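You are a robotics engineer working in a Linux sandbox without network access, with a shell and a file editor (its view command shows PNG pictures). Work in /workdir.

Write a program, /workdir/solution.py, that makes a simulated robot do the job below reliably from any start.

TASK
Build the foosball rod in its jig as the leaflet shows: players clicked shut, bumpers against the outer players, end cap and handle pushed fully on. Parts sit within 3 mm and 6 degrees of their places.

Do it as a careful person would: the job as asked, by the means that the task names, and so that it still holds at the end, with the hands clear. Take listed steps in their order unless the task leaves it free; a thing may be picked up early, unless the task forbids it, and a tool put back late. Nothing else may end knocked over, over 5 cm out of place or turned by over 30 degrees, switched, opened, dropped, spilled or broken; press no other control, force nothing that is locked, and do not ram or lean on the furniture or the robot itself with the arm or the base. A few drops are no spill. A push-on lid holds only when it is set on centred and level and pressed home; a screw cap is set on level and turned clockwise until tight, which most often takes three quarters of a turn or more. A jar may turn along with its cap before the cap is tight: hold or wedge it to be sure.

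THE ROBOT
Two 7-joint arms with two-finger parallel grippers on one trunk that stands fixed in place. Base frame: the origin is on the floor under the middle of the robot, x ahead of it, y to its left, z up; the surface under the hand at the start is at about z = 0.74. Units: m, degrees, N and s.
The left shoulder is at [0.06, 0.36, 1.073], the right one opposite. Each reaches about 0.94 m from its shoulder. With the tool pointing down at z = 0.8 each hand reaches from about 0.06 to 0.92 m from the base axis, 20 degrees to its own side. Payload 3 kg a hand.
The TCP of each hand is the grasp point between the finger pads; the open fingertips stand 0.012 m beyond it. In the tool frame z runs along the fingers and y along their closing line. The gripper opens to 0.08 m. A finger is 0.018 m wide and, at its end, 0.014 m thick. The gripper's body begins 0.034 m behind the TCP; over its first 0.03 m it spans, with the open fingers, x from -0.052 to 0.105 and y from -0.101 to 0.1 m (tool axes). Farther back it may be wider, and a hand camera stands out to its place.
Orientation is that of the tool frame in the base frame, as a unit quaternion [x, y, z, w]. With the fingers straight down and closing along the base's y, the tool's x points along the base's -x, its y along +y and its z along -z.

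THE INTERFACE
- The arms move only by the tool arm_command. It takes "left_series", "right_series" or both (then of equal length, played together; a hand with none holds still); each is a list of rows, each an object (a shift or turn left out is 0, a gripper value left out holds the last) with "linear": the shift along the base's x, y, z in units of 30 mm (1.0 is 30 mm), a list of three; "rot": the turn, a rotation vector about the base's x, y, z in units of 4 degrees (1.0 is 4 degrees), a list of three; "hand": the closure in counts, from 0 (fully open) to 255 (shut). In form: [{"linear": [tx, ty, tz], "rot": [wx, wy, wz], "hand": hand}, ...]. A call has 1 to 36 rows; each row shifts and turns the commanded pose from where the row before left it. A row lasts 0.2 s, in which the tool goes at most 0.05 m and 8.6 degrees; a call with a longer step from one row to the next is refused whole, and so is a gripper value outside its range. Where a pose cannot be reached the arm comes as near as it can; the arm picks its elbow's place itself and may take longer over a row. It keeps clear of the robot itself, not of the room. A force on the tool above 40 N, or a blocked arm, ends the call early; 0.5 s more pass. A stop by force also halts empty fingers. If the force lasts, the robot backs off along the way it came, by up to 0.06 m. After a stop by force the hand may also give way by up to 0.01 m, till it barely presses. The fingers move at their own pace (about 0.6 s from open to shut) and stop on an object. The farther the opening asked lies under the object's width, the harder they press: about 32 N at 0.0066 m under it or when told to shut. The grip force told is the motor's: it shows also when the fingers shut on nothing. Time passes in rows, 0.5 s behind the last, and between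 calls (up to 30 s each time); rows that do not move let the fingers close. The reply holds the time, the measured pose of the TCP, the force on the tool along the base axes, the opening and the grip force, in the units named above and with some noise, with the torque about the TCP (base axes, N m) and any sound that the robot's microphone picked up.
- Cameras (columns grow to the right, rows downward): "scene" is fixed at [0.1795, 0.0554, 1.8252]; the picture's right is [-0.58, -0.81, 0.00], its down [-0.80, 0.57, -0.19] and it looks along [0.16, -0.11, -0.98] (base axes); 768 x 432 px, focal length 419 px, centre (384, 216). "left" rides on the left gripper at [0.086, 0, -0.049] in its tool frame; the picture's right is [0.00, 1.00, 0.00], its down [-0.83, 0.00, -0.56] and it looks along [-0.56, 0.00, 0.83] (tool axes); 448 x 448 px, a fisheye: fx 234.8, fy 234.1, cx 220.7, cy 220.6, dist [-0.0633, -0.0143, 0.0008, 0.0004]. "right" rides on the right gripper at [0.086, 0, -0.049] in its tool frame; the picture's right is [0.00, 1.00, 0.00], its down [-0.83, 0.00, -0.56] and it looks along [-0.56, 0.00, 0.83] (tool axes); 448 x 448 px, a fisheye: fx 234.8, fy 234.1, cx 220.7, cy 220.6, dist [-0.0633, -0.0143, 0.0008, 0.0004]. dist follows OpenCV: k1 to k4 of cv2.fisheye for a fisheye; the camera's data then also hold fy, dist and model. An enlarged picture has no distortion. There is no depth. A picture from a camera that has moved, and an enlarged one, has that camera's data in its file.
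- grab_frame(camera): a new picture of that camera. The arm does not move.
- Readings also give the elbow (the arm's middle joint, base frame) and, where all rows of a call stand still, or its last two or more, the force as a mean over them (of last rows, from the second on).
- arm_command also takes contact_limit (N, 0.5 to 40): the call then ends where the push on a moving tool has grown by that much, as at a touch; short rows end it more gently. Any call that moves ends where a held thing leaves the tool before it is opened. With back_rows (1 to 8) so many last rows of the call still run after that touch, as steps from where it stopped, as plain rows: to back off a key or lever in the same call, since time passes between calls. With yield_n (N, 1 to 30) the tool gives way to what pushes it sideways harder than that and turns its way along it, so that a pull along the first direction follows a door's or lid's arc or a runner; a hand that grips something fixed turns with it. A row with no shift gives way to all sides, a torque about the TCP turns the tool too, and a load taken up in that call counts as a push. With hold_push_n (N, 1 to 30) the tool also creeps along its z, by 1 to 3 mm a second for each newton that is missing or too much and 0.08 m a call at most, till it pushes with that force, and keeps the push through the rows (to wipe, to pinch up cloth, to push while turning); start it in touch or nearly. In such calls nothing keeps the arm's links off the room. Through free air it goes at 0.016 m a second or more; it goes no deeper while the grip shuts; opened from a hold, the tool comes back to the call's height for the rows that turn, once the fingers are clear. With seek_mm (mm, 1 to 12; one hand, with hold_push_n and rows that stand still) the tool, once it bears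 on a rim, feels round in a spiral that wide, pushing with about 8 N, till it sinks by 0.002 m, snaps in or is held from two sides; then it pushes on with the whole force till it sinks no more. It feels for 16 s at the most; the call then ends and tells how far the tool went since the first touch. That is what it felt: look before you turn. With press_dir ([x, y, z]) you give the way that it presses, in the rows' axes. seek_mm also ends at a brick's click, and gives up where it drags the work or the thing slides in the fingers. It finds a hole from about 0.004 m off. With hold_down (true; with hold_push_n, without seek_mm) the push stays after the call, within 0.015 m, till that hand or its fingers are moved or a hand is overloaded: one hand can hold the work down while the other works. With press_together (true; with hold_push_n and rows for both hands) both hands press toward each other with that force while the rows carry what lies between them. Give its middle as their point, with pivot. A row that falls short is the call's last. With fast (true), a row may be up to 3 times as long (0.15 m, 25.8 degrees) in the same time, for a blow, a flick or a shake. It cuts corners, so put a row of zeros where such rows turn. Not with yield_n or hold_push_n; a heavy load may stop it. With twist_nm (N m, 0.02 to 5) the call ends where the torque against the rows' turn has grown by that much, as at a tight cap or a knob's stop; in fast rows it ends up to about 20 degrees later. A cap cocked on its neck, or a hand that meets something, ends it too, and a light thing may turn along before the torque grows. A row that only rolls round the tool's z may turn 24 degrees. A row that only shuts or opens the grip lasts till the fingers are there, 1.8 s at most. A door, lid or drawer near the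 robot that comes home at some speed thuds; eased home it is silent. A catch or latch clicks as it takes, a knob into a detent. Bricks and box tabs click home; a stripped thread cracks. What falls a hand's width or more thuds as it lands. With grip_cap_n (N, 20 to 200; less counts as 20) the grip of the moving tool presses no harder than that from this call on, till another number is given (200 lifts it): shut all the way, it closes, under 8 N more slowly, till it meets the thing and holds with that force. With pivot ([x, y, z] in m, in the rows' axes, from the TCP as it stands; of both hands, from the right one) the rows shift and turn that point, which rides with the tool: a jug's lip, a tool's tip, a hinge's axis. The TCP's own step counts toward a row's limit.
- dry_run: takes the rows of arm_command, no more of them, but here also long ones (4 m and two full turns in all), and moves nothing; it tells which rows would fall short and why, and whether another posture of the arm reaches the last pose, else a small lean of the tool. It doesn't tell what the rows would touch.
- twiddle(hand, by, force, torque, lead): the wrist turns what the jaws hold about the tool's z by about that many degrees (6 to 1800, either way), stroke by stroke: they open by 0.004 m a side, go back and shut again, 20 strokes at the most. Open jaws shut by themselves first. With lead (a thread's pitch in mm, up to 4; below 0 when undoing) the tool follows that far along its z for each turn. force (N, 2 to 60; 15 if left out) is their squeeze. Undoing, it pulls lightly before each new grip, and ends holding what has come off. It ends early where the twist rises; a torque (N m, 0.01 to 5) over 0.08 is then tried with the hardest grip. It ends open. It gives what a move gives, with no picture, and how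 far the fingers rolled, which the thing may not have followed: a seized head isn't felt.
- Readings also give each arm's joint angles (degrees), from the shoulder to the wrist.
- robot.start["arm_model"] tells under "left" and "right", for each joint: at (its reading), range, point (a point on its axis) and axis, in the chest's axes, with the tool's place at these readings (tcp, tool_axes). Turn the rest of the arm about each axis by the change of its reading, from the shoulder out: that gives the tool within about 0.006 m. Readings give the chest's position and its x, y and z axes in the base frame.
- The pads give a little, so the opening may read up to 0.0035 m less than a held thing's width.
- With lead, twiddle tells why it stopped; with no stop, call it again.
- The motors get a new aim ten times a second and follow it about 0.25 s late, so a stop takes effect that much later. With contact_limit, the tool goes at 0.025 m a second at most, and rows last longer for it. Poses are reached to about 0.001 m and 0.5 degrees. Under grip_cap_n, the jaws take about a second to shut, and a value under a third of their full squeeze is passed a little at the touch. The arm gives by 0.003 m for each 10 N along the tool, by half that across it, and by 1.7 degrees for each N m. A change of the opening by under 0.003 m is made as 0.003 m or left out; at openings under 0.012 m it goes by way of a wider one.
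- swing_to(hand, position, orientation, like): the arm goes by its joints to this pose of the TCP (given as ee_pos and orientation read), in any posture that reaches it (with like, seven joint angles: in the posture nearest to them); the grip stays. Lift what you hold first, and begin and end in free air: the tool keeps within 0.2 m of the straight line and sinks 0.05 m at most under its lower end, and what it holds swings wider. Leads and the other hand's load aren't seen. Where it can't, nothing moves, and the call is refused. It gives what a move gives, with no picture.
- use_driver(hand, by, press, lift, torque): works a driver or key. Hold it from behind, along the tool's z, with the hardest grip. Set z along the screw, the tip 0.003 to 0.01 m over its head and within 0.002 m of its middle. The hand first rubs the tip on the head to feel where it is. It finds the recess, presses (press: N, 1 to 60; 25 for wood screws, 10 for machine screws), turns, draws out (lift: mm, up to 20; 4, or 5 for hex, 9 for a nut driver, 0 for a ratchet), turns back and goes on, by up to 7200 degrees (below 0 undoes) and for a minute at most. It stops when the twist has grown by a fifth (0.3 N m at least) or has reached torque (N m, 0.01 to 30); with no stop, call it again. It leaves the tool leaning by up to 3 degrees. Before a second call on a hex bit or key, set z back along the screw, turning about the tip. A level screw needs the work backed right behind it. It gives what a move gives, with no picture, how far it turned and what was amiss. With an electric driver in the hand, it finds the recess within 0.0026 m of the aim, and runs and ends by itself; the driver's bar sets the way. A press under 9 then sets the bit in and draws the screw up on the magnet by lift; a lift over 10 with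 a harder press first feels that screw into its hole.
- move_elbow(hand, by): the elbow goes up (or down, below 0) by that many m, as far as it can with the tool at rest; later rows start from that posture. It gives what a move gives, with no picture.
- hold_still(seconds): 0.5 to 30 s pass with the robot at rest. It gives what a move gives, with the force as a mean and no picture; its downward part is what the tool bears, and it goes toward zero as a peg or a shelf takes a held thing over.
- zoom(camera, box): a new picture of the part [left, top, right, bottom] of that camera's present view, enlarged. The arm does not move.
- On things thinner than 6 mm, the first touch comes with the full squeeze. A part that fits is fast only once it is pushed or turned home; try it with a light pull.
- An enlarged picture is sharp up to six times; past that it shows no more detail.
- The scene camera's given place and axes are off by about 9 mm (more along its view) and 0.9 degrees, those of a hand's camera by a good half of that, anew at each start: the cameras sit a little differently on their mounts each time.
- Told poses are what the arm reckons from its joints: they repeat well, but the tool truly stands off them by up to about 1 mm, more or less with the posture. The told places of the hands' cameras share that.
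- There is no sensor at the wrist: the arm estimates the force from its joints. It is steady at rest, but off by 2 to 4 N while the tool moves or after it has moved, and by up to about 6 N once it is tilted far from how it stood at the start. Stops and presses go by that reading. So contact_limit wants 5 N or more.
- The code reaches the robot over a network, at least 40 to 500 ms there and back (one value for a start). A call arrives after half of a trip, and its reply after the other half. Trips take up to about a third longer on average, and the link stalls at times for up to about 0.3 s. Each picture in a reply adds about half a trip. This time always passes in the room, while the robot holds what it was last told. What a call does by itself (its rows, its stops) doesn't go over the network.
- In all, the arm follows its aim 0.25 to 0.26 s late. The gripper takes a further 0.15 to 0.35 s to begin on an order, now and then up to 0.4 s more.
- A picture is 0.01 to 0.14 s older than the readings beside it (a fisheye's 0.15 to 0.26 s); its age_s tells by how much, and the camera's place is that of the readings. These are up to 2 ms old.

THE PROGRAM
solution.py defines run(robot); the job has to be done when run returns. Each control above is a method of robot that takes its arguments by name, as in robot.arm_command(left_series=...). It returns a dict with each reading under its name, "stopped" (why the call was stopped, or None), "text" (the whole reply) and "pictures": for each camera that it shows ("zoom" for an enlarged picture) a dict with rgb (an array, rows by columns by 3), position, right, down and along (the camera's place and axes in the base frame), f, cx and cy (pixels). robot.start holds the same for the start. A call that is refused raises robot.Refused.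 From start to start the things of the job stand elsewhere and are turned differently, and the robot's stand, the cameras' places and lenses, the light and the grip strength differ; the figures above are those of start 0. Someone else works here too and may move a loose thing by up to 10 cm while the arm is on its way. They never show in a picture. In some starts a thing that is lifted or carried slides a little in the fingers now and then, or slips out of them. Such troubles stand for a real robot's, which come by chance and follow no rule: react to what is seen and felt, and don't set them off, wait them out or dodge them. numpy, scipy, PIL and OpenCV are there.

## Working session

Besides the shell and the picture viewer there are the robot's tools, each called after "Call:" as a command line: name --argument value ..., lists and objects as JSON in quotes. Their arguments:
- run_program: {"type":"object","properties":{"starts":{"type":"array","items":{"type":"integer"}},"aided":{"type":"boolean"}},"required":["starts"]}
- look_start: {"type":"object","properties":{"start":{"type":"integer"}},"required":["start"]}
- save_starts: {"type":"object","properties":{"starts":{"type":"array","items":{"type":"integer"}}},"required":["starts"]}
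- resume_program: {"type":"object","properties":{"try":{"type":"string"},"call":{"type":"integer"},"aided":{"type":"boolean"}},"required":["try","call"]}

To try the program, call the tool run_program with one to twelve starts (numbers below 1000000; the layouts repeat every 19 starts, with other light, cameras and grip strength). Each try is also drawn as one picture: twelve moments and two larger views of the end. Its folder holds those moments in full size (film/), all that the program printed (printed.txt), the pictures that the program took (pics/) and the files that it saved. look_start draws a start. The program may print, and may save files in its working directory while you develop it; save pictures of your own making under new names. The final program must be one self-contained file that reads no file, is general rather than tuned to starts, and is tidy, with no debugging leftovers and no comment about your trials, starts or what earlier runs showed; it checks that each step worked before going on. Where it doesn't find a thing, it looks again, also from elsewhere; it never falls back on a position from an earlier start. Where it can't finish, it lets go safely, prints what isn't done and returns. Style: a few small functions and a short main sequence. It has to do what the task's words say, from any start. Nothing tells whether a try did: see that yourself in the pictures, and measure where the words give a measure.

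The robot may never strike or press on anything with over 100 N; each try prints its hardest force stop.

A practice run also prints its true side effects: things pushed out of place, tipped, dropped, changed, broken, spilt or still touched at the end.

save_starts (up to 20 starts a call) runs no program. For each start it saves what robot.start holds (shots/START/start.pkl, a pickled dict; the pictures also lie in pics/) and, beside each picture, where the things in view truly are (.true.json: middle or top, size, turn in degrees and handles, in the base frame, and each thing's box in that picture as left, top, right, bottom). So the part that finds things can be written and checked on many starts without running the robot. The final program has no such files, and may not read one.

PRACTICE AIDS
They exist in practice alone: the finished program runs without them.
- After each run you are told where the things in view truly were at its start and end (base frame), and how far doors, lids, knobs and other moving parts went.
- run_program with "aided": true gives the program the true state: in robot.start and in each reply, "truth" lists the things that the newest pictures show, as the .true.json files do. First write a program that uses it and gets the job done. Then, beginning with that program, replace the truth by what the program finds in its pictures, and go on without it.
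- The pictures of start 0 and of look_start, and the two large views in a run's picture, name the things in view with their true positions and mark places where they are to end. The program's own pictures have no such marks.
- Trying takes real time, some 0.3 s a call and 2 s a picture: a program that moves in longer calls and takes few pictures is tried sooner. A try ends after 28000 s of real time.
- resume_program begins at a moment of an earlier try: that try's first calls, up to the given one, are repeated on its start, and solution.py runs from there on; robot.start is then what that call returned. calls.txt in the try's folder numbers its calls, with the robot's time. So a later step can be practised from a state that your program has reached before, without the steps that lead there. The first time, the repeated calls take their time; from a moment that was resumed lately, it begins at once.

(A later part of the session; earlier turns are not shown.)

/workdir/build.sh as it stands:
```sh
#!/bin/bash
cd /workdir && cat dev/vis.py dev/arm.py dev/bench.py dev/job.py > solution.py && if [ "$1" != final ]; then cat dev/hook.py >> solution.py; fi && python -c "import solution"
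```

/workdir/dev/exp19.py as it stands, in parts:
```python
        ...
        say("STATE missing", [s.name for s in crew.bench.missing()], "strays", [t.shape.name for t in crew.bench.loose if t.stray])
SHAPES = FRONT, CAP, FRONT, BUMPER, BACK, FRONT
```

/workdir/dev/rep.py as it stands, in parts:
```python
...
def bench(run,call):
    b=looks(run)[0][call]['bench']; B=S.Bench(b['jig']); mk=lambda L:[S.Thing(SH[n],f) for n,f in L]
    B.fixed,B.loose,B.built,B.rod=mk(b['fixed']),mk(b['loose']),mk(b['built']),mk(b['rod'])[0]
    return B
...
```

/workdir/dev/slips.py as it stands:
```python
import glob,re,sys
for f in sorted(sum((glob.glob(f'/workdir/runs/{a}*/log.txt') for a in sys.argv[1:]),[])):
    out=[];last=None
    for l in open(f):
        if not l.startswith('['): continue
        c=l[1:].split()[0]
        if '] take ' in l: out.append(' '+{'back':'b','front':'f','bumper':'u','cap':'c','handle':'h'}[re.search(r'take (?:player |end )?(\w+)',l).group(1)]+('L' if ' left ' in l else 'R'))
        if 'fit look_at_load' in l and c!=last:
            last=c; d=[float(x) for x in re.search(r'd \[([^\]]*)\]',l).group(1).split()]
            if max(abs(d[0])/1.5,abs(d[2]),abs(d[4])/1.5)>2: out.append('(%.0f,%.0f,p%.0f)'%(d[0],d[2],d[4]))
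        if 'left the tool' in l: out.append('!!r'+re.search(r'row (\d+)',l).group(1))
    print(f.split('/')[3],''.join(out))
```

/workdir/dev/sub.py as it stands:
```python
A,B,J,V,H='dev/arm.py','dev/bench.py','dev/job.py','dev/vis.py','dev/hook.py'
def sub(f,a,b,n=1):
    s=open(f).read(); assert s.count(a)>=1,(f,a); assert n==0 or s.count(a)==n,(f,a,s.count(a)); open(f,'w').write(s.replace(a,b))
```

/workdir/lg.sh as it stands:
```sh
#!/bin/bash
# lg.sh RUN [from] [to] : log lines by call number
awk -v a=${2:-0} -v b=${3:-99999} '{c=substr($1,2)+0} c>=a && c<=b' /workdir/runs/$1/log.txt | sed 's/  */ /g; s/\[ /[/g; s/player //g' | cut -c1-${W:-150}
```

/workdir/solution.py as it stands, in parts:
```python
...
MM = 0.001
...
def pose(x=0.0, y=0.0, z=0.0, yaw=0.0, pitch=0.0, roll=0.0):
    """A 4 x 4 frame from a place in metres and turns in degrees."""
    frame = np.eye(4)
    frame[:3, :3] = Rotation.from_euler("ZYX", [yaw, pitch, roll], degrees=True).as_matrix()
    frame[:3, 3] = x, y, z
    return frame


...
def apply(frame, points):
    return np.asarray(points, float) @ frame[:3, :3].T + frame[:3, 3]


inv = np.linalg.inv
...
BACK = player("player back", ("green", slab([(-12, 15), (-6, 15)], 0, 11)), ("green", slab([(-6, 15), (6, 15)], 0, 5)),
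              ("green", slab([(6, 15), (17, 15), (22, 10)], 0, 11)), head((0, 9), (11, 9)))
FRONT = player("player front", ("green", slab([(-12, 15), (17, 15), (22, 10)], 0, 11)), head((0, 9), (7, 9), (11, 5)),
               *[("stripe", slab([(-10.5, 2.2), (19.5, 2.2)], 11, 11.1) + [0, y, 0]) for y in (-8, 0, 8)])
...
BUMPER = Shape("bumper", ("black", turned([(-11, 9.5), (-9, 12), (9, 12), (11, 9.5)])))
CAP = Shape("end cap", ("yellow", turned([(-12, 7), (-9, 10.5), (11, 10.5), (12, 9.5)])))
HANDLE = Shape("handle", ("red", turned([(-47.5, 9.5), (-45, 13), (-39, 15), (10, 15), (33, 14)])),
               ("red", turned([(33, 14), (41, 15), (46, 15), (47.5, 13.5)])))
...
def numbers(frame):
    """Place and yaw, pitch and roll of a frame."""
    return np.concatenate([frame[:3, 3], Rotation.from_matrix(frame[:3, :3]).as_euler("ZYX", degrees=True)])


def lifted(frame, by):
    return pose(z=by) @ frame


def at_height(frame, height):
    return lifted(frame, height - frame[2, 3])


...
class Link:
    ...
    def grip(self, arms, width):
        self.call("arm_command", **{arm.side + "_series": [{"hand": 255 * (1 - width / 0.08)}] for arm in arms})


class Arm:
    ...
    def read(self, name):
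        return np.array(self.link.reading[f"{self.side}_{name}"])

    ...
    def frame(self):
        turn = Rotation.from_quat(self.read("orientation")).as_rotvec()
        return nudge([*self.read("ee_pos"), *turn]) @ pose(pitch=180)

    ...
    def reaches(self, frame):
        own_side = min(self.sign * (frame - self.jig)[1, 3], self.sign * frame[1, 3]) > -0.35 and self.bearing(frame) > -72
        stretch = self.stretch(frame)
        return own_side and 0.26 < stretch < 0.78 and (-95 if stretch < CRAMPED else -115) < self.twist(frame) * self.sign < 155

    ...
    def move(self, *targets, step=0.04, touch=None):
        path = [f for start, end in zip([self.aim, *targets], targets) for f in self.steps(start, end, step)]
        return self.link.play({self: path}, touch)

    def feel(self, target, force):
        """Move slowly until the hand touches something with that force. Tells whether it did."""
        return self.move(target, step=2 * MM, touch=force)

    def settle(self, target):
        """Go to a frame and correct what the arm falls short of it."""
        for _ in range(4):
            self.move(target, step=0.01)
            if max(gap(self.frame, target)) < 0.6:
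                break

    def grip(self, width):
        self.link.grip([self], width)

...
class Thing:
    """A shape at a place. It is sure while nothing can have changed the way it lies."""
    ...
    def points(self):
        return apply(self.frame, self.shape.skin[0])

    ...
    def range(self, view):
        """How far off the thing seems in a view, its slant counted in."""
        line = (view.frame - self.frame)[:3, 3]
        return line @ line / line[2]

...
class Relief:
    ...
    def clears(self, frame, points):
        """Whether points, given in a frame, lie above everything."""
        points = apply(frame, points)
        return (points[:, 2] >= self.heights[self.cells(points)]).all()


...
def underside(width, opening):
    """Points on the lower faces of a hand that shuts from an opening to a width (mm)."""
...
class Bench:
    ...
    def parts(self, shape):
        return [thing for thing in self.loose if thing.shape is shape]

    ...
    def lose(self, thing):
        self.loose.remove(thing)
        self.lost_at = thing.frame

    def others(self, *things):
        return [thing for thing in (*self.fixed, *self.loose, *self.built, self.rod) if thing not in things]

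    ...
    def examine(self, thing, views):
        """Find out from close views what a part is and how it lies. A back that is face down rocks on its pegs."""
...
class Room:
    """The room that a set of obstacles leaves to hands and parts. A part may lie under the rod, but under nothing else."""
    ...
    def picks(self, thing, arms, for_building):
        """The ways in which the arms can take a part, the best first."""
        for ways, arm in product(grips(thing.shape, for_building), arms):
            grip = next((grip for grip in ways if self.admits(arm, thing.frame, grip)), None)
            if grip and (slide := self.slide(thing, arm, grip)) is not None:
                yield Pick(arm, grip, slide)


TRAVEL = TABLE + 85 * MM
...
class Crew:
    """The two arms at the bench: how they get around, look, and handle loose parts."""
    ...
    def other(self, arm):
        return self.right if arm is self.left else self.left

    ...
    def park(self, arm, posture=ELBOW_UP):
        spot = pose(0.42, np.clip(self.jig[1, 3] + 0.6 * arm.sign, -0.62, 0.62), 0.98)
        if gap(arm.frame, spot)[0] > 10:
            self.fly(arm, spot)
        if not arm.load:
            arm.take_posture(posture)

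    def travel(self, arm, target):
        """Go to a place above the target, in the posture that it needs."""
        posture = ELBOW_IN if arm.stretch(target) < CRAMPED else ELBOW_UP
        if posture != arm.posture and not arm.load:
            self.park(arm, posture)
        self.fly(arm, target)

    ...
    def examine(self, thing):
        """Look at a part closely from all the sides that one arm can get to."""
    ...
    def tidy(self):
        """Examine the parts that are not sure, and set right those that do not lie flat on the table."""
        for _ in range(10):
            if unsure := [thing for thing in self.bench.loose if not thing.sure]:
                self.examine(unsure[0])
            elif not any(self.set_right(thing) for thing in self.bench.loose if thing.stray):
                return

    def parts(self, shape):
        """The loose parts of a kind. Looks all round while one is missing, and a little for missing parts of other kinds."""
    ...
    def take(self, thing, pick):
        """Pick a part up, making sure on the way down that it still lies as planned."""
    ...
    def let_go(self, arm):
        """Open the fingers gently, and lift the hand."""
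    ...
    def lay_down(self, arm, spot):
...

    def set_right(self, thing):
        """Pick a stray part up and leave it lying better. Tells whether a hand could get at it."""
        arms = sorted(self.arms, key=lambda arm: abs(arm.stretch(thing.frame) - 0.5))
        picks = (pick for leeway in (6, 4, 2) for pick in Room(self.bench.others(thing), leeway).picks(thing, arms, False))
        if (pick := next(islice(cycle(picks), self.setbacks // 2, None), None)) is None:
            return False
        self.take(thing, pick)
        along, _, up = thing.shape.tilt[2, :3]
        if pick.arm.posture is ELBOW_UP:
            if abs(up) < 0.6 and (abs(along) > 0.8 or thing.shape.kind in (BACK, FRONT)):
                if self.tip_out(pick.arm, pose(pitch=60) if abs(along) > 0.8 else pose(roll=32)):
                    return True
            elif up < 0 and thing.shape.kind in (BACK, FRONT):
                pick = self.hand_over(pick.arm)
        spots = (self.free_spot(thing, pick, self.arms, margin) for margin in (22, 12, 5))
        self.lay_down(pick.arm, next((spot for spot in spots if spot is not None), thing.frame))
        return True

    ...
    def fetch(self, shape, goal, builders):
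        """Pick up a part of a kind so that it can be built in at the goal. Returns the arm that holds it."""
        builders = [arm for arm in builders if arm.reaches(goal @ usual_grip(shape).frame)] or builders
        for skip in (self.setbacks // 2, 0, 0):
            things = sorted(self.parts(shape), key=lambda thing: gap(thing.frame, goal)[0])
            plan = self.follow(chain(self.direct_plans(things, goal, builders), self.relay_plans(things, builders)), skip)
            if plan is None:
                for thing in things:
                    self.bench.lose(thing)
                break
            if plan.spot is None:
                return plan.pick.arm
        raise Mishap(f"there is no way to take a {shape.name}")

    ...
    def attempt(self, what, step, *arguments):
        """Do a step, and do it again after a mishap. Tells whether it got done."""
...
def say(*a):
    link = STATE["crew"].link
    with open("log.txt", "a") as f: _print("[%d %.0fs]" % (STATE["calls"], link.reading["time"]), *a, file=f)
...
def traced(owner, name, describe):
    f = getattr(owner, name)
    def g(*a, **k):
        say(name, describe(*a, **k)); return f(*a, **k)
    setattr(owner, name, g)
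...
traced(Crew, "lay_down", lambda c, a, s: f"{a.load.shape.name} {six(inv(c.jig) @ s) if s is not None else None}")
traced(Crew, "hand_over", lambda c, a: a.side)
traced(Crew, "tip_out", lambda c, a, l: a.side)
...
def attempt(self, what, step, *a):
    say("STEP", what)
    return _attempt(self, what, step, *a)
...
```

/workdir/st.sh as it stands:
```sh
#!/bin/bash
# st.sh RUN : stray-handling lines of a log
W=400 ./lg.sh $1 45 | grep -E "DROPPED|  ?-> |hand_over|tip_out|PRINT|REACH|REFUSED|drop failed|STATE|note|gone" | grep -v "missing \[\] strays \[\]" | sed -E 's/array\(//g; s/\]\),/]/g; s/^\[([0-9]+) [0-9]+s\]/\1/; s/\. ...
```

View /workdir/pics/m.png

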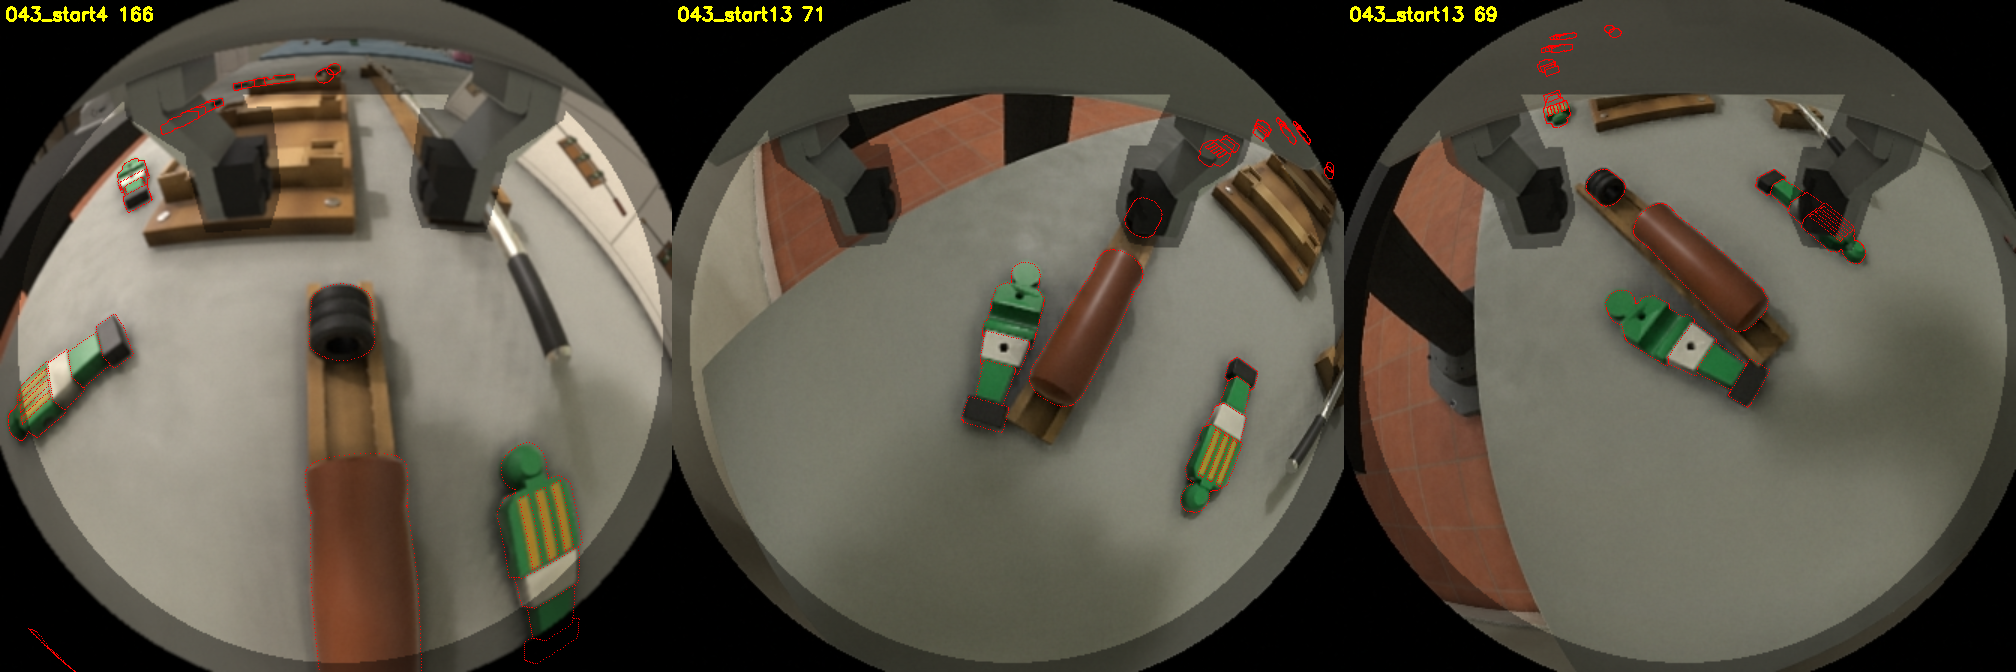

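```bash
cd /workdir && grep -HE "no longer under|does not lie as" runs/0{28,29,3*,4*}_*/log.txt | sed -E 's/runs\///; s/\/log.txt//; s/PRINT //; s/player //g' | awk -F: '{k=$1; n[k]++; if(n[k]<=2) print}' | cut -c1-120 | head -40; python dev/slips.py 03 | tail -30 | cut -c1-200
```

```text
028_start0:[149 216s] making room for the rod: the handle does not lie as expected
028_start2:[46 77s] back: the back does not lie as expected
028_start4:[70 126s] back: the back is no longer under the hand
028_start4:[126 222s] back: the back is no longer under the hand
028_start5:[134 234s] making room for the rod: the handle does not lie as expected
028_start5:[143 247s] making room for the rod: the handle does not lie as expected
036_start12:[204 343s] making room for the rod: the front does not lie as expected
036_start12:[259 484s] making room for the rod: the front does not lie as expected
036_start13:[105 174s] back: the back is no longer under the hand
036_start15:[277 457s] front: the front is no longer under the hand
036_start16:[286 416s] front: the front is no longer under the hand
036_start4:[179 306s] making room for the rod: the end cap is no longer under the hand
036_start4:[193 329s] making room for the rod: the end cap is no longer under the hand
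036_start6:[61 115s] back: the back is no longer under the hand
036_start6:[173 281s] making room for the rod: the end cap does not lie as expected
039_start6:[444 718s] making room for the rod: the front is no longer under the hand
040_start2:[227 353s] front: the front is no longer under the hand
042_start0:[104 179s] drop failed the back is no longer under the hand
043_start13:[132 242s] drop failed the front is no longer under the hand
043_start4:[82 182s] drop failed the end cap does not lie as expected
031_start0 
031_start2 
031_start3 
031_start5 
031_start6 
031_start7 
031_start8 
031_start9 
032_start3  bR bL!!r2 bL!!r7 bR bL!!r6 bL hR cL uR uL fR fR fR fR uL uR cL hR
036_start1  bL bR bL hR uL uR fR fR fR fR fR uL uR cL hR
036_start10  bR bL bL hR uR uL fR fR fR fR fR uL uR(-3,1,p-0) cL hR
036_start12  bL bR bL hR cL uL uR fR fR fR fR fR fR fR fR uL uR cL hR
036_start13  bR bL bL bL hR uL fR fL fL fR fR fR fR uL uR cL hR cL cL
036_start15  bR bR bL bL bL hR uR uL fR fR fR fR fR uL uR cL hR
036_start16  bR bL bL bL hR cL cL uR uL fR fR fR fR fR uL uR cL hR
036_start4  bR bL(0,-0,p-3) bL hR cL cL cL cL cL uR uR uR fR fL fR fR uL uR!!r2 uR uR uR uR uR uR uR uR uR uR uR uR uR uR uR uR uR uR!!r1
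036_start6  bL bL bR bL hR cL cL cR cR cL uR fR fR fR fR fR uR uL uL uL uL uL uL uL uL uL uL uL uL uL!!r12 uL uL
037_start6  bL(1,-2,p-5) bR bL bL hR cL uL uR fR fR fR fR fR fR fR fR fR fR fR fR
039_start6  bL bR bL bL!!r14 bL hR!!r2 hR cL uL uR fR fR fR fR fR fR fR fR fR fR fR fR fR uL uR cL hRgrep: runs/029_*/log.txt: No such file or directory
```

```bash
cd /workdir && python - <<'E'
exec(open('dev/sub.py').read())
sub(J,'''    def set_right(self, thing):
        """Pick a stray part up and leave it lying better. Tells whether a hand could get at it."""
''','''    def shove(self, thing):
        """Push a part that no hand can grip to where one can. Tells whether there was a way."""
        tight, roomy = (Room(self.bench.others(thing), leeway) for leeway in (2, 6))
        middle = np.append(thing.points.mean(axis=0)[:2], thing.frame[2, 3] + thing.shape.low[2] + 3 * MM)
        sole = middle + (thing.points[::3] - middle) * [0.7, 0.7, 0]
        for length, turn, flip, arm in product((0.03, 0.05, 0.08), range(0, 360, 30), (0, 180), self.arms):
            heading = pose(*middle, numbers(thing.frame)[3] + turn)
            start = heading @ pose(apply(inv(heading), thing.points)[:, 0].min() - 14 * MM, 0, 12 * MM, flip)
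            way = [pose(*heading[:3, 0] * shift) for shift in np.linspace(0, length, 9)]
            moved = Thing(thing.shape, way[-1] @ thing.frame)
            if (all(arm.reaches(shift @ start) and tight.all.clears(shift @ start, underside(-8, 0)) for shift in way)
                    and all(tight.walls.clears(shift, sole) for shift in way[2:]) and (moved.frame - self.jig)[0, 3] > -0.15
                    and any(roomy.picks(moved, self.arms, False))):
                self.park(self.other(arm))
                self.travel(arm, start)
                arm.grip(0)
                arm.settle(lifted(start, 30 * MM))
                thing.sure = False
                if not arm.move(start, step=4 * MM, touch=8):
                    arm.move(way[-1] @ start, step=4 * MM, touch=10)
                    thing.frame = moved.frame
                self.let_go(arm)
                return True
        return False

    def set_right(self, thing):
        """Leave a stray part lying better. Tells whether a hand could get at it."""
''')
sub(J,'''self.setbacks // 2, None), None)) is None:
            return False
''','''self.setbacks // 2, None), None)) is None:
            return self.shove(thing)
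''')
sub(J,'''            if plan is None:
                for thing in things:
                    self.bench.lose(thing)
                break
            if plan.spot is None:
''','''            if plan is None and not any(map(self.shove, things)):
                for thing in things:
                    self.bench.lose(thing)
                break
            if plan and plan.spot is None:
''')
sub(H,'''traced(Crew, "hand_over"''','''traced(Crew, "shove", lambda c, t: t.shape.name)
traced(Crew, "hand_over"''')
sub('st.sh','hand_over|','hand_over|shove|')
sub('dev/exp19.py',"SHAPES = FRONT, CAP, FRONT, BUMPER, BACK, FRONT","SHAPES = FRONT, HANDLE")
E
cat dev/{vis,arm,bench,job,hook}.py dev/exp19.py > solution.py; python -c "import solution"
```

```text
(no output)
```

Call:
run_program --starts '[13]' --aided true

```text
start 13: the program ran to its end; ended at 278 s after 159 calls; force stops 0; side effects: none; picture: runs/044_start13/film.png
truly, at the start (base frame, m): player back middle [0.511, 0.432, 0.748], turned -146.0 degrees; player back middle [0.479, 0.109, 0.748], turned 12.0 degrees; player back middle [0.495, 0.271, 0.748], turned -145.0 degrees; steel rod middle [0.766, -0.041, 0.768], turned -6.0 degrees; rubber bumper middle [0.622, 0.242, 0.757], turned 91.0 degrees; rubber bumper middle [0.529, -0.337, 0.757], turned 23.0 degrees; end cap middle [0.62, 0.329, 0.756], turned -89.0 degrees; striped player front middle [0.466, -0.358, 0.745], turned 5.0 degrees; striped player front middle [0.494, -0.127, 0.745], turned -175.0 degrees; striped player front middle [0.678, -0.399, 0.745], turned -157.0 degrees; rod handle middle [0.571, -0.431, 0.76], turned 115.0 degrees; short parts rest middle [0.621, 0.287, 0.744], turned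 -89.0 degrees; rod rest middle [0.767, -0.041, 0.754], turned -96.0 degrees; long parts rest middle [0.558, -0.401, 0.744], turned -67.0 degrees
truly, at the end (base frame, m): player back middle [0.511, 0.432, 0.748], turned -146.0 degrees; player back middle [0.479, 0.109, 0.748], turned 12.0 degrees; player back middle [0.495, 0.271, 0.748], turned -145.0 degrees; steel rod middle [0.766, -0.041, 0.768], turned -6.0 degrees; rubber bumper middle [0.622, 0.242, 0.757], turned 91.0 degrees; rubber bumper middle [0.529, -0.337, 0.757], turned 23.0 degrees; end cap middle [0.62, 0.329, 0.756], turned -89.0 degrees; striped player front middle [0.729, 0.283, 0.745], turned 180.0 degrees; striped player front middle [0.494, -0.127, 0.745], turned -175.0 degrees; striped player front middle [0.678, -0.399, 0.745], turned -158.0 degrees; rod handle middle [0.59, -0.324, 0.755], turned 143.0 degrees; long parts rest middle [0.558, -0.401, 0.744], turned -67.0 degrees; rod rest middle [0.767, -0.041, 0.754], turned -96.0 degrees; short parts rest middle [0.621, 0.287, 0.744], turned -89.0 degrees
```

```bash
cd /workdir && ./st.sh 044_start13; cat > dev/exp20.py <<'E'

def _run(robot):
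    crew = Crew(robot)
    for step in [*(("finding the jig", Crew.calibrate, arm) for arm in crew.arms), ("finding the parts", Crew.survey)]: crew.attempt(*step)
    for shape, place, yaw in ((FRONT, (-0.094, -0.05), 0), (HANDLE, (-0.094, 0.06), 0), (BUMPER, (0.0, -0.195), 45)):
        t = crew.parts(shape)[0]
        pick = next(Room(crew.bench.others(t), 4).picks(t, [crew.right], False)); crew.take(t, pick); arm = pick.arm
        spot = crew.jig @ pose(place[0] - 0.035, place[1], -shape.low[2], 90 + yaw) if shape is not BUMPER else crew.jig @ pose(0, -0.23, 0.012, 135)
        crew.lay_down(arm, spot)
        d = np.array([1, 0, 0]) if shape is not BUMPER else np.array([0, 1, 0])
        start = pose(*(spot[:3, 3] - 0.04 * d) * [1, 1, 0] + [0, 0, 0.755], 0 if shape is not BUMPER else 90)
        if shape is FRONT: start = pose(0, -0.012) @ start
        crew.travel(arm, start); arm.grip(0); arm.move(start, step=0.01); arm.move(pose(*d * 0.055) @ start, step=0.003, touch=6); crew.let_go(arm)
        t.frame = pose(*d * 0.035) @ t.frame
        crew.examine(t)
        say("STATE picks", sum(1 for _ in Room(crew.bench.others(t), 2).picks(t, crew.arms, False)))
        say("STATE shoved", crew.shove(t)); crew.tidy()
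        say("STATE picks", sum(1 for _ in Room(crew.bench.others(t), 6).picks(t, crew.arms, False)))
E
cat dev/{vis,arm,bench,job,hook}.py dev/exp20.py > solution.py; python -c "import solution"
```

```text
61 DROPPED front ([-65, -420, 6] 180) ([-116, -78, 5] 0) ([68, -350, 5] 0)
71 -> front stray [-69.7 -407.3 10.9 110 -0.3 178.8] err [0.5 0.9 -0.7] yaw 0.2 tilt 180
71 shove front
71 STATE missing [] strays ['front']
71 shove front
85 DROPPED handle ([-20, -275, 15] 90)
85 shove front
105 -> front stray [-61 -430.9 10.9 109.7 -0.2 176.7] err [0.4 0.4 -0.7] yaw -0.1 tilt 180
115 hand_over right
146 -> front [121.1 320.3 0 -90.3 0 0 ] err [1.5 0.1 0.5] yaw -0.2 tilt 0
158 -> handle [-20.5 -273.8 15 52.4 0 0 ] err [0.2 0.7 0 ] yaw -0.5 tilt 90
```

Call:
run_program --starts '[0]' --aided true

```text
start 0: the program ran to its end; ended at 254 s after 154 calls; force stops 0; side effects: none; picture: runs/045_start0/film.png
truly, at the start (base frame, m): player back middle [0.372, 0.227, 0.748], turned -76.0 degrees; player back middle [0.554, 0.283, 0.748], turned 89.0 degrees; player back middle [0.402, 0.117, 0.748], turned 98.0 degrees; steel rod middle [0.625, -0.127, 0.768], turned 3.0 degrees; rubber bumper middle [0.523, 0.117, 0.757], turned 95.0 degrees; rubber bumper middle [0.526, -0.379, 0.757], turned 9.0 degrees; end cap middle [0.516, 0.203, 0.756], turned -85.0 degrees; striped player front middle [0.438, -0.432, 0.745], turned -66.0 degrees; striped player front middle [0.384, -0.354, 0.745], turned -79.0 degrees; striped player front middle [0.447, -0.56, 0.745], turned -161.0 degrees; rod handle middle [0.543, -0.48, 0.76], turned 100.0 degrees; short parts rest middle [0.52, 0.161, 0.744], turned -85.0 degrees; rod rest middle [0.625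, -0.127, 0.754], turned -87.0 degrees; long parts rest middle [0.538, -0.448, 0.744], turned -81.0 degrees; lid middle [0.97, 0.39, 0.893], turned -80.0 degrees; leaflet middle [0.803, -0.09, 0.873], turned -97.0 degrees
truly, at the end (base frame, m): player back middle [0.372, 0.227, 0.748], turned -76.0 degrees; player back middle [0.554, 0.283, 0.748], turned 89.0 degrees; player back middle [0.402, 0.117, 0.748], turned 98.0 degrees; steel rod middle [0.625, -0.127, 0.768], turned 3.0 degrees; rubber bumper middle [0.492, -0.374, 0.751], turned 29.0 degrees; rubber bumper middle [0.537, -0.372, 0.757], turned -172.0 degrees; end cap middle [0.516, 0.203, 0.756], turned -93.0 degrees; striped player front middle [0.419, -0.213, 0.745], turned 0.0 degrees; striped player front middle [0.384, -0.354, 0.745], turned -79.0 degrees; striped player front middle [0.447, -0.56, 0.745], turned -161.0 degrees; rod handle middle [0.419, -0.091, 0.754], turned 0.0 degrees; long parts rest middle [0.547, -0.442, 0.744], turned -82.0 degrees; rod rest middle [0.625, -0.127, 0.754], turned -87.0 degrees; short parts rest middle [0.519, 0.161, 0.744], turned -86.0 degrees; leaflet middle [0.803, -0.09, 0.873], turned -97.0 degrees
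[154] s"); LOOKS[-1]["examine"] = (len(views), self.loose.index(t)); _examine(self, t, views)
                                                                                                                         ~~~~~~~~~~~~~~~~^^^
ValueError: <<run_path>.Thing object at 0x7f32f3e9da30> is not in list
```

```bash
cd /workdir && W=150 ./lg.sh 045_start0 56 | grep -vE "fit take|swing" | head -40
```

```text
[57 90s] lay_down front [-129. -50. 0. 90. 0. 0.]
[60 97s] feel 6 False r left [-0.1 -0.4 0.1] F [-0.3 -0.6 0.8]
[70 120s] feel 6 True r left [-0.7 -0.1 0.3] F [-1.8 -0.1 -2.3]
[84 144s] examine front [-93.2 -50.5 0. 90.2 0. 0. ] 4 views
[84 144s] -> front [-90.3 -50.9 0. 89.8 0. 0. ] err [0.5 -0.4 0.5] yaw 0.0 tilt 0
[84 144s] STATE picks 0
[84 144s] shove front
[84 144s] STATE shoved False
[84 144s] STATE picks 0
[84 144s] take handle [31.7 -330.5 20. 99. 0. 0. ] right grip [0. 0.] open 46 slide [0. 0. 0.]
[91 156s] feel 8 False r left [0.8 0.3 0. ] F [2.4 0.2 -0.9]
[94 159s] lay_down handle [-129. 60. 15. 90. 0. 0.]
[97 167s] feel 6 False r left [0.4 0.3 0.7] F [-1.2 0.8 0.1]
[105 182s] feel 6 False r left [0. 0.1 0.2] F [0. -0.8 -2.3]
[117 198s] examine handle [-97.8 60.1 15. 90.4 0. 0. ] 4 views
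[117 198s] -> handle [-89.6 59.4 15. 89.8 0. 0. ] err [0.8 -0.2 1. ] yaw -0.0 tilt 90
[117 198s] STATE picks 0
[117 198s] shove handle
[117 198s] STATE shoved False
[117 198s] STATE picks 0
[117 198s] take bumper [15.2 267.2 17. -91.2 0. 0. ] right grip [-2. 180.] open 40 slide [0. 0. 0.]
[127 210s] feel 8 False r left [-0.1 0.2 0.2] F [0.1 -0.1 -0.3]
[130 214s] lay_down bumper [0. -230. 12. 135. 0. 0.]
[133 220s] feel 6 True r left [0.7 0.6 23.7] F [0.3 0.6 -1. ]
[138 225s] gone bumper [0.9 -229.8 36.6 135. 0.1 -0. ]
[138 225s] new bumper [-18.6 -224.3 12. 134.2 0. 0. ] err [-0.2 -0.6 1. ] yaw 15.4 tilt 180
[142 235s] feel 6 True r left [-51. -2. 4.7] F [-1.3 -0.4 1.5]
[154 254s] examine bumper [1. -194.8 36.6 135. 0.1 -0. ] 4 views
[154 254s] PRINT Traceback (most recent call last):
[154 254s] END
```

```bash
cd /workdir && python - <<'E'
exec(open('dev/sub.py').read())
s=open(J).read(); a=s.index('    def shove('); b=s.index('    def set_right')
s=s[:a]+'''    def drag(self, thing):
        """Draw a part that no hand can grip to where one can, with the fingertips on top of it. Tells whether there was a way."""
        tight, roomy, points = Room(self.bench.others(thing), 2), Room(self.bench.others(thing), 10), thing.points
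        middle = points.mean(axis=0) * [1, 1, 0]
        sole = lifted(pose(*middle), thing.frame[2, 3] + thing.shape.low[2] + 3 * MM), (points[::3] - middle) * [0.6, 0.6, 0]
        for length, yaw, turn, arm in product((0.02, 0.035, 0.06), range(0, 360, 30), (0, -90, 90), self.arms):
            way = [pose(*apply(pose(yaw=yaw), [shift, 0, 0])) for shift in np.linspace(0, length, 7)]
            top, moved = lifted(pose(*middle, turn), points[:, 2].max() + 12 * MM), Thing(thing.shape, way[-1] @ thing.frame)
            if (all(arm.reaches(shift @ top) and tight.all.clears(shift @ top, underside(-8, 0)) for shift in way[2:])
                    and all(tight.walls.clears(shift @ sole[0], sole[1]) for shift in way[2:])
                    and (moved.frame - self.jig)[0, 3] > -0.15 and any(roomy.picks(moved, self.arms, False))):
                self.park(self.other(arm))
                self.travel(arm, top)
                arm.grip(0)
                arm.move(lifted(top, 12 * MM))
                thing.frame, thing.sure = moved.frame, False
                if arm.feel(lifted(top, -10 * MM), 6):
                    top = lifted(arm.frame, -2.5 * MM)
                    arm.move(top, way[-1] @ top, step=4 * MM)
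                arm.move(at_height(arm.aim, TRAVEL))
                return True
        return False

'''+s[b:]
s=s.replace('self.shove','self.drag')
open(J,'w').write(s)
sub(H,'"shove"','"drag"'); sub('st.sh','shove','drag'); sub('dev/exp20.py','crew.shove','crew.drag')
sub('dev/exp20.py',', (BUMPER, (0.0, -0.195), 45)',', (BACK, (-0.094, -0.13), 0)')
sub('dev/exp20.py','(FRONT, (-0.094, -0.05), 0)','(FRONT, (-0.094, -0.02), 0)')
sub('dev/exp20.py','(HANDLE, (-0.094, 0.06), 0)','(HANDLE, (-0.094, 0.08), 0)')
sub('dev/exp20.py','if shape is FRONT: start','if shape in (BACK, FRONT): start')
E
cat dev/{vis,arm,bench,job,hook}.py dev/exp20.py > solution.py; python -c "import solution"
```

```text
(no output)
```

Call:
run_program --starts '[0]' --aided true

```text
start 0: the program ran to its end; ended at 266 s after 143 calls; force stops 0; side effects: none; picture: runs/046_start0/film.png
truly, at the start (base frame, m): player back middle [0.372, 0.227, 0.748], turned -76.0 degrees; player back middle [0.554, 0.283, 0.748], turned 89.0 degrees; player back middle [0.402, 0.117, 0.748], turned 98.0 degrees; steel rod middle [0.625, -0.127, 0.768], turned 3.0 degrees; rubber bumper middle [0.523, 0.117, 0.757], turned 95.0 degrees; rubber bumper middle [0.526, -0.379, 0.757], turned 9.0 degrees; end cap middle [0.516, 0.203, 0.756], turned -85.0 degrees; striped player front middle [0.438, -0.432, 0.745], turned -66.0 degrees; striped player front middle [0.384, -0.354, 0.745], turned -79.0 degrees; striped player front middle [0.447, -0.56, 0.745], turned -161.0 degrees; rod handle middle [0.543, -0.48, 0.76], turned 100.0 degrees; short parts rest middle [0.52, 0.161, 0.744], turned -85.0 degrees; rod rest middle [0.625, -0.127, 0.754], turned -87.0 degrees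; long parts rest middle [0.538, -0.448, 0.744], turned -81.0 degrees; lid middle [0.97, 0.39, 0.893], turned -80.0 degrees; leaflet middle [0.803, -0.09, 0.873], turned -97.0 degrees
truly, at the end (base frame, m): player back middle [0.372, 0.227, 0.748], turned -76.0 degrees; player back middle [0.554, 0.283, 0.748], turned 89.0 degrees; player back middle [0.402, 0.117, 0.748], turned 98.0 degrees; steel rod middle [0.625, -0.127, 0.768], turned 3.0 degrees; rubber bumper middle [0.523, 0.117, 0.757], turned 95.0 degrees; rubber bumper middle [0.526, -0.379, 0.757], turned 8.0 degrees; end cap middle [0.516, 0.203, 0.756], turned -85.0 degrees; striped player front middle [0.395, -0.172, 0.745], turned -1.0 degrees; striped player front middle [0.384, -0.354, 0.745], turned -79.0 degrees; striped player front middle [0.447, -0.56, 0.745], turned -161.0 degrees; rod handle middle [0.405, -0.061, 0.754], turned 180.0 degrees; rod rest middle [0.625, -0.127, 0.754], turned -87.0 degrees; short parts rest middle [0.52, 0.161, 0.744], turned -85.0 degrees; long parts rest middle [0.537, -0.448, 0.744], turned -81.0 degrees; leaflet middle [0.803, -0.09, 0.873], turned -97.0 degrees
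[143] Traceback (most recent call last):
  File "solution.py", line 1562, in run
    try: _run(robot); tally()
         ~~~~^^^^^^^
  File "solution.py", line 1571, in _run
    pick = next(Room(crew.bench.others(t), 4).picks(t, [crew.right], False)); crew.take(t, pick); arm = pick.arm
StopIteration
```

```bash
cd /workdir && W=150 ./lg.sh 046_start0 56 | grep -vE "fit take|swing|feel 8|lay_down|take" | head -40
```

```text
[57 94s] feel 6 False r left [0.1 0.1 0.1] F [0. 0.1 -1.3]
[67 118s] feel 6 True r left [-0.6 0.8 0. ] F [-1.6 -1. -1.4]
[81 143s] examine front [-93.6 -21.5 0. 90.2 0. 0. ] 4 views
[81 143s] -> front [-90.4 -21.9 0. 89.8 0. 0. ] err [0.4 -0.5 0.5] yaw 0.0 tilt 0
[81 143s] STATE picks 0
[81 143s] drag front
[86 160s] feel 6 True l left [-0.5 0.3 10.2] F [0.5 -2.2 3.1]
[88 164s] STATE shoved True
[97 180s] examine front [-120.6 -4.3 0. 89.8 0. 0. ] 4 views
[97 180s] -> front [-114.5 -8.6 0. 89.5 0. 0. ] err [0.2 -0.3 0.5] yaw -0.2 tilt 0
[97 180s] STATE picks 8
[111 208s] feel 6 False r left [-0. -0.4 0.1] F [1.6 -0.5 0.1]
[119 224s] feel 6 False r left [0.5 -0. -1. ] F [-0.9 0.8 -2.4]
[129 236s] examine handle [-97.8 78.6 15. 90. 0. 0. ] 3 views
[129 236s] -> handle [-92.4 75.8 15. 90. 0. 0. ] err [-0. -0.7 0. ] yaw 0.2 tilt 90
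[129 236s] STATE picks 0
[129 236s] drag handle
[134 251s] feel 6 True l left [0.1 -0.2 9.5] F [1.1 -2.6 1.3]
[136 254s] STATE shoved True
[143 266s] examine handle [-122.7 93.4 15. 90. 0. 0. ] 3 views
[143 266s] -> handle [-104.6 89.6 15. 89.5 0. 0. ] err [-0.3 0. 1. ] yaw -0.3 tilt 90
[143 266s] STATE picks 0
[143 266s] PRINT Traceback (most recent call last):
[143 266s] END
```

```bash
cd /workdir && ./build.sh && wc -l dev/{vis,arm,bench,job,hook}.py solution.py
```

```text
   349 dev/vis.py
   175 dev/arm.py
   296 dev/bench.py
   633 dev/job.py
   111 dev/hook.py
  1564 solution.py
  3128 total
```

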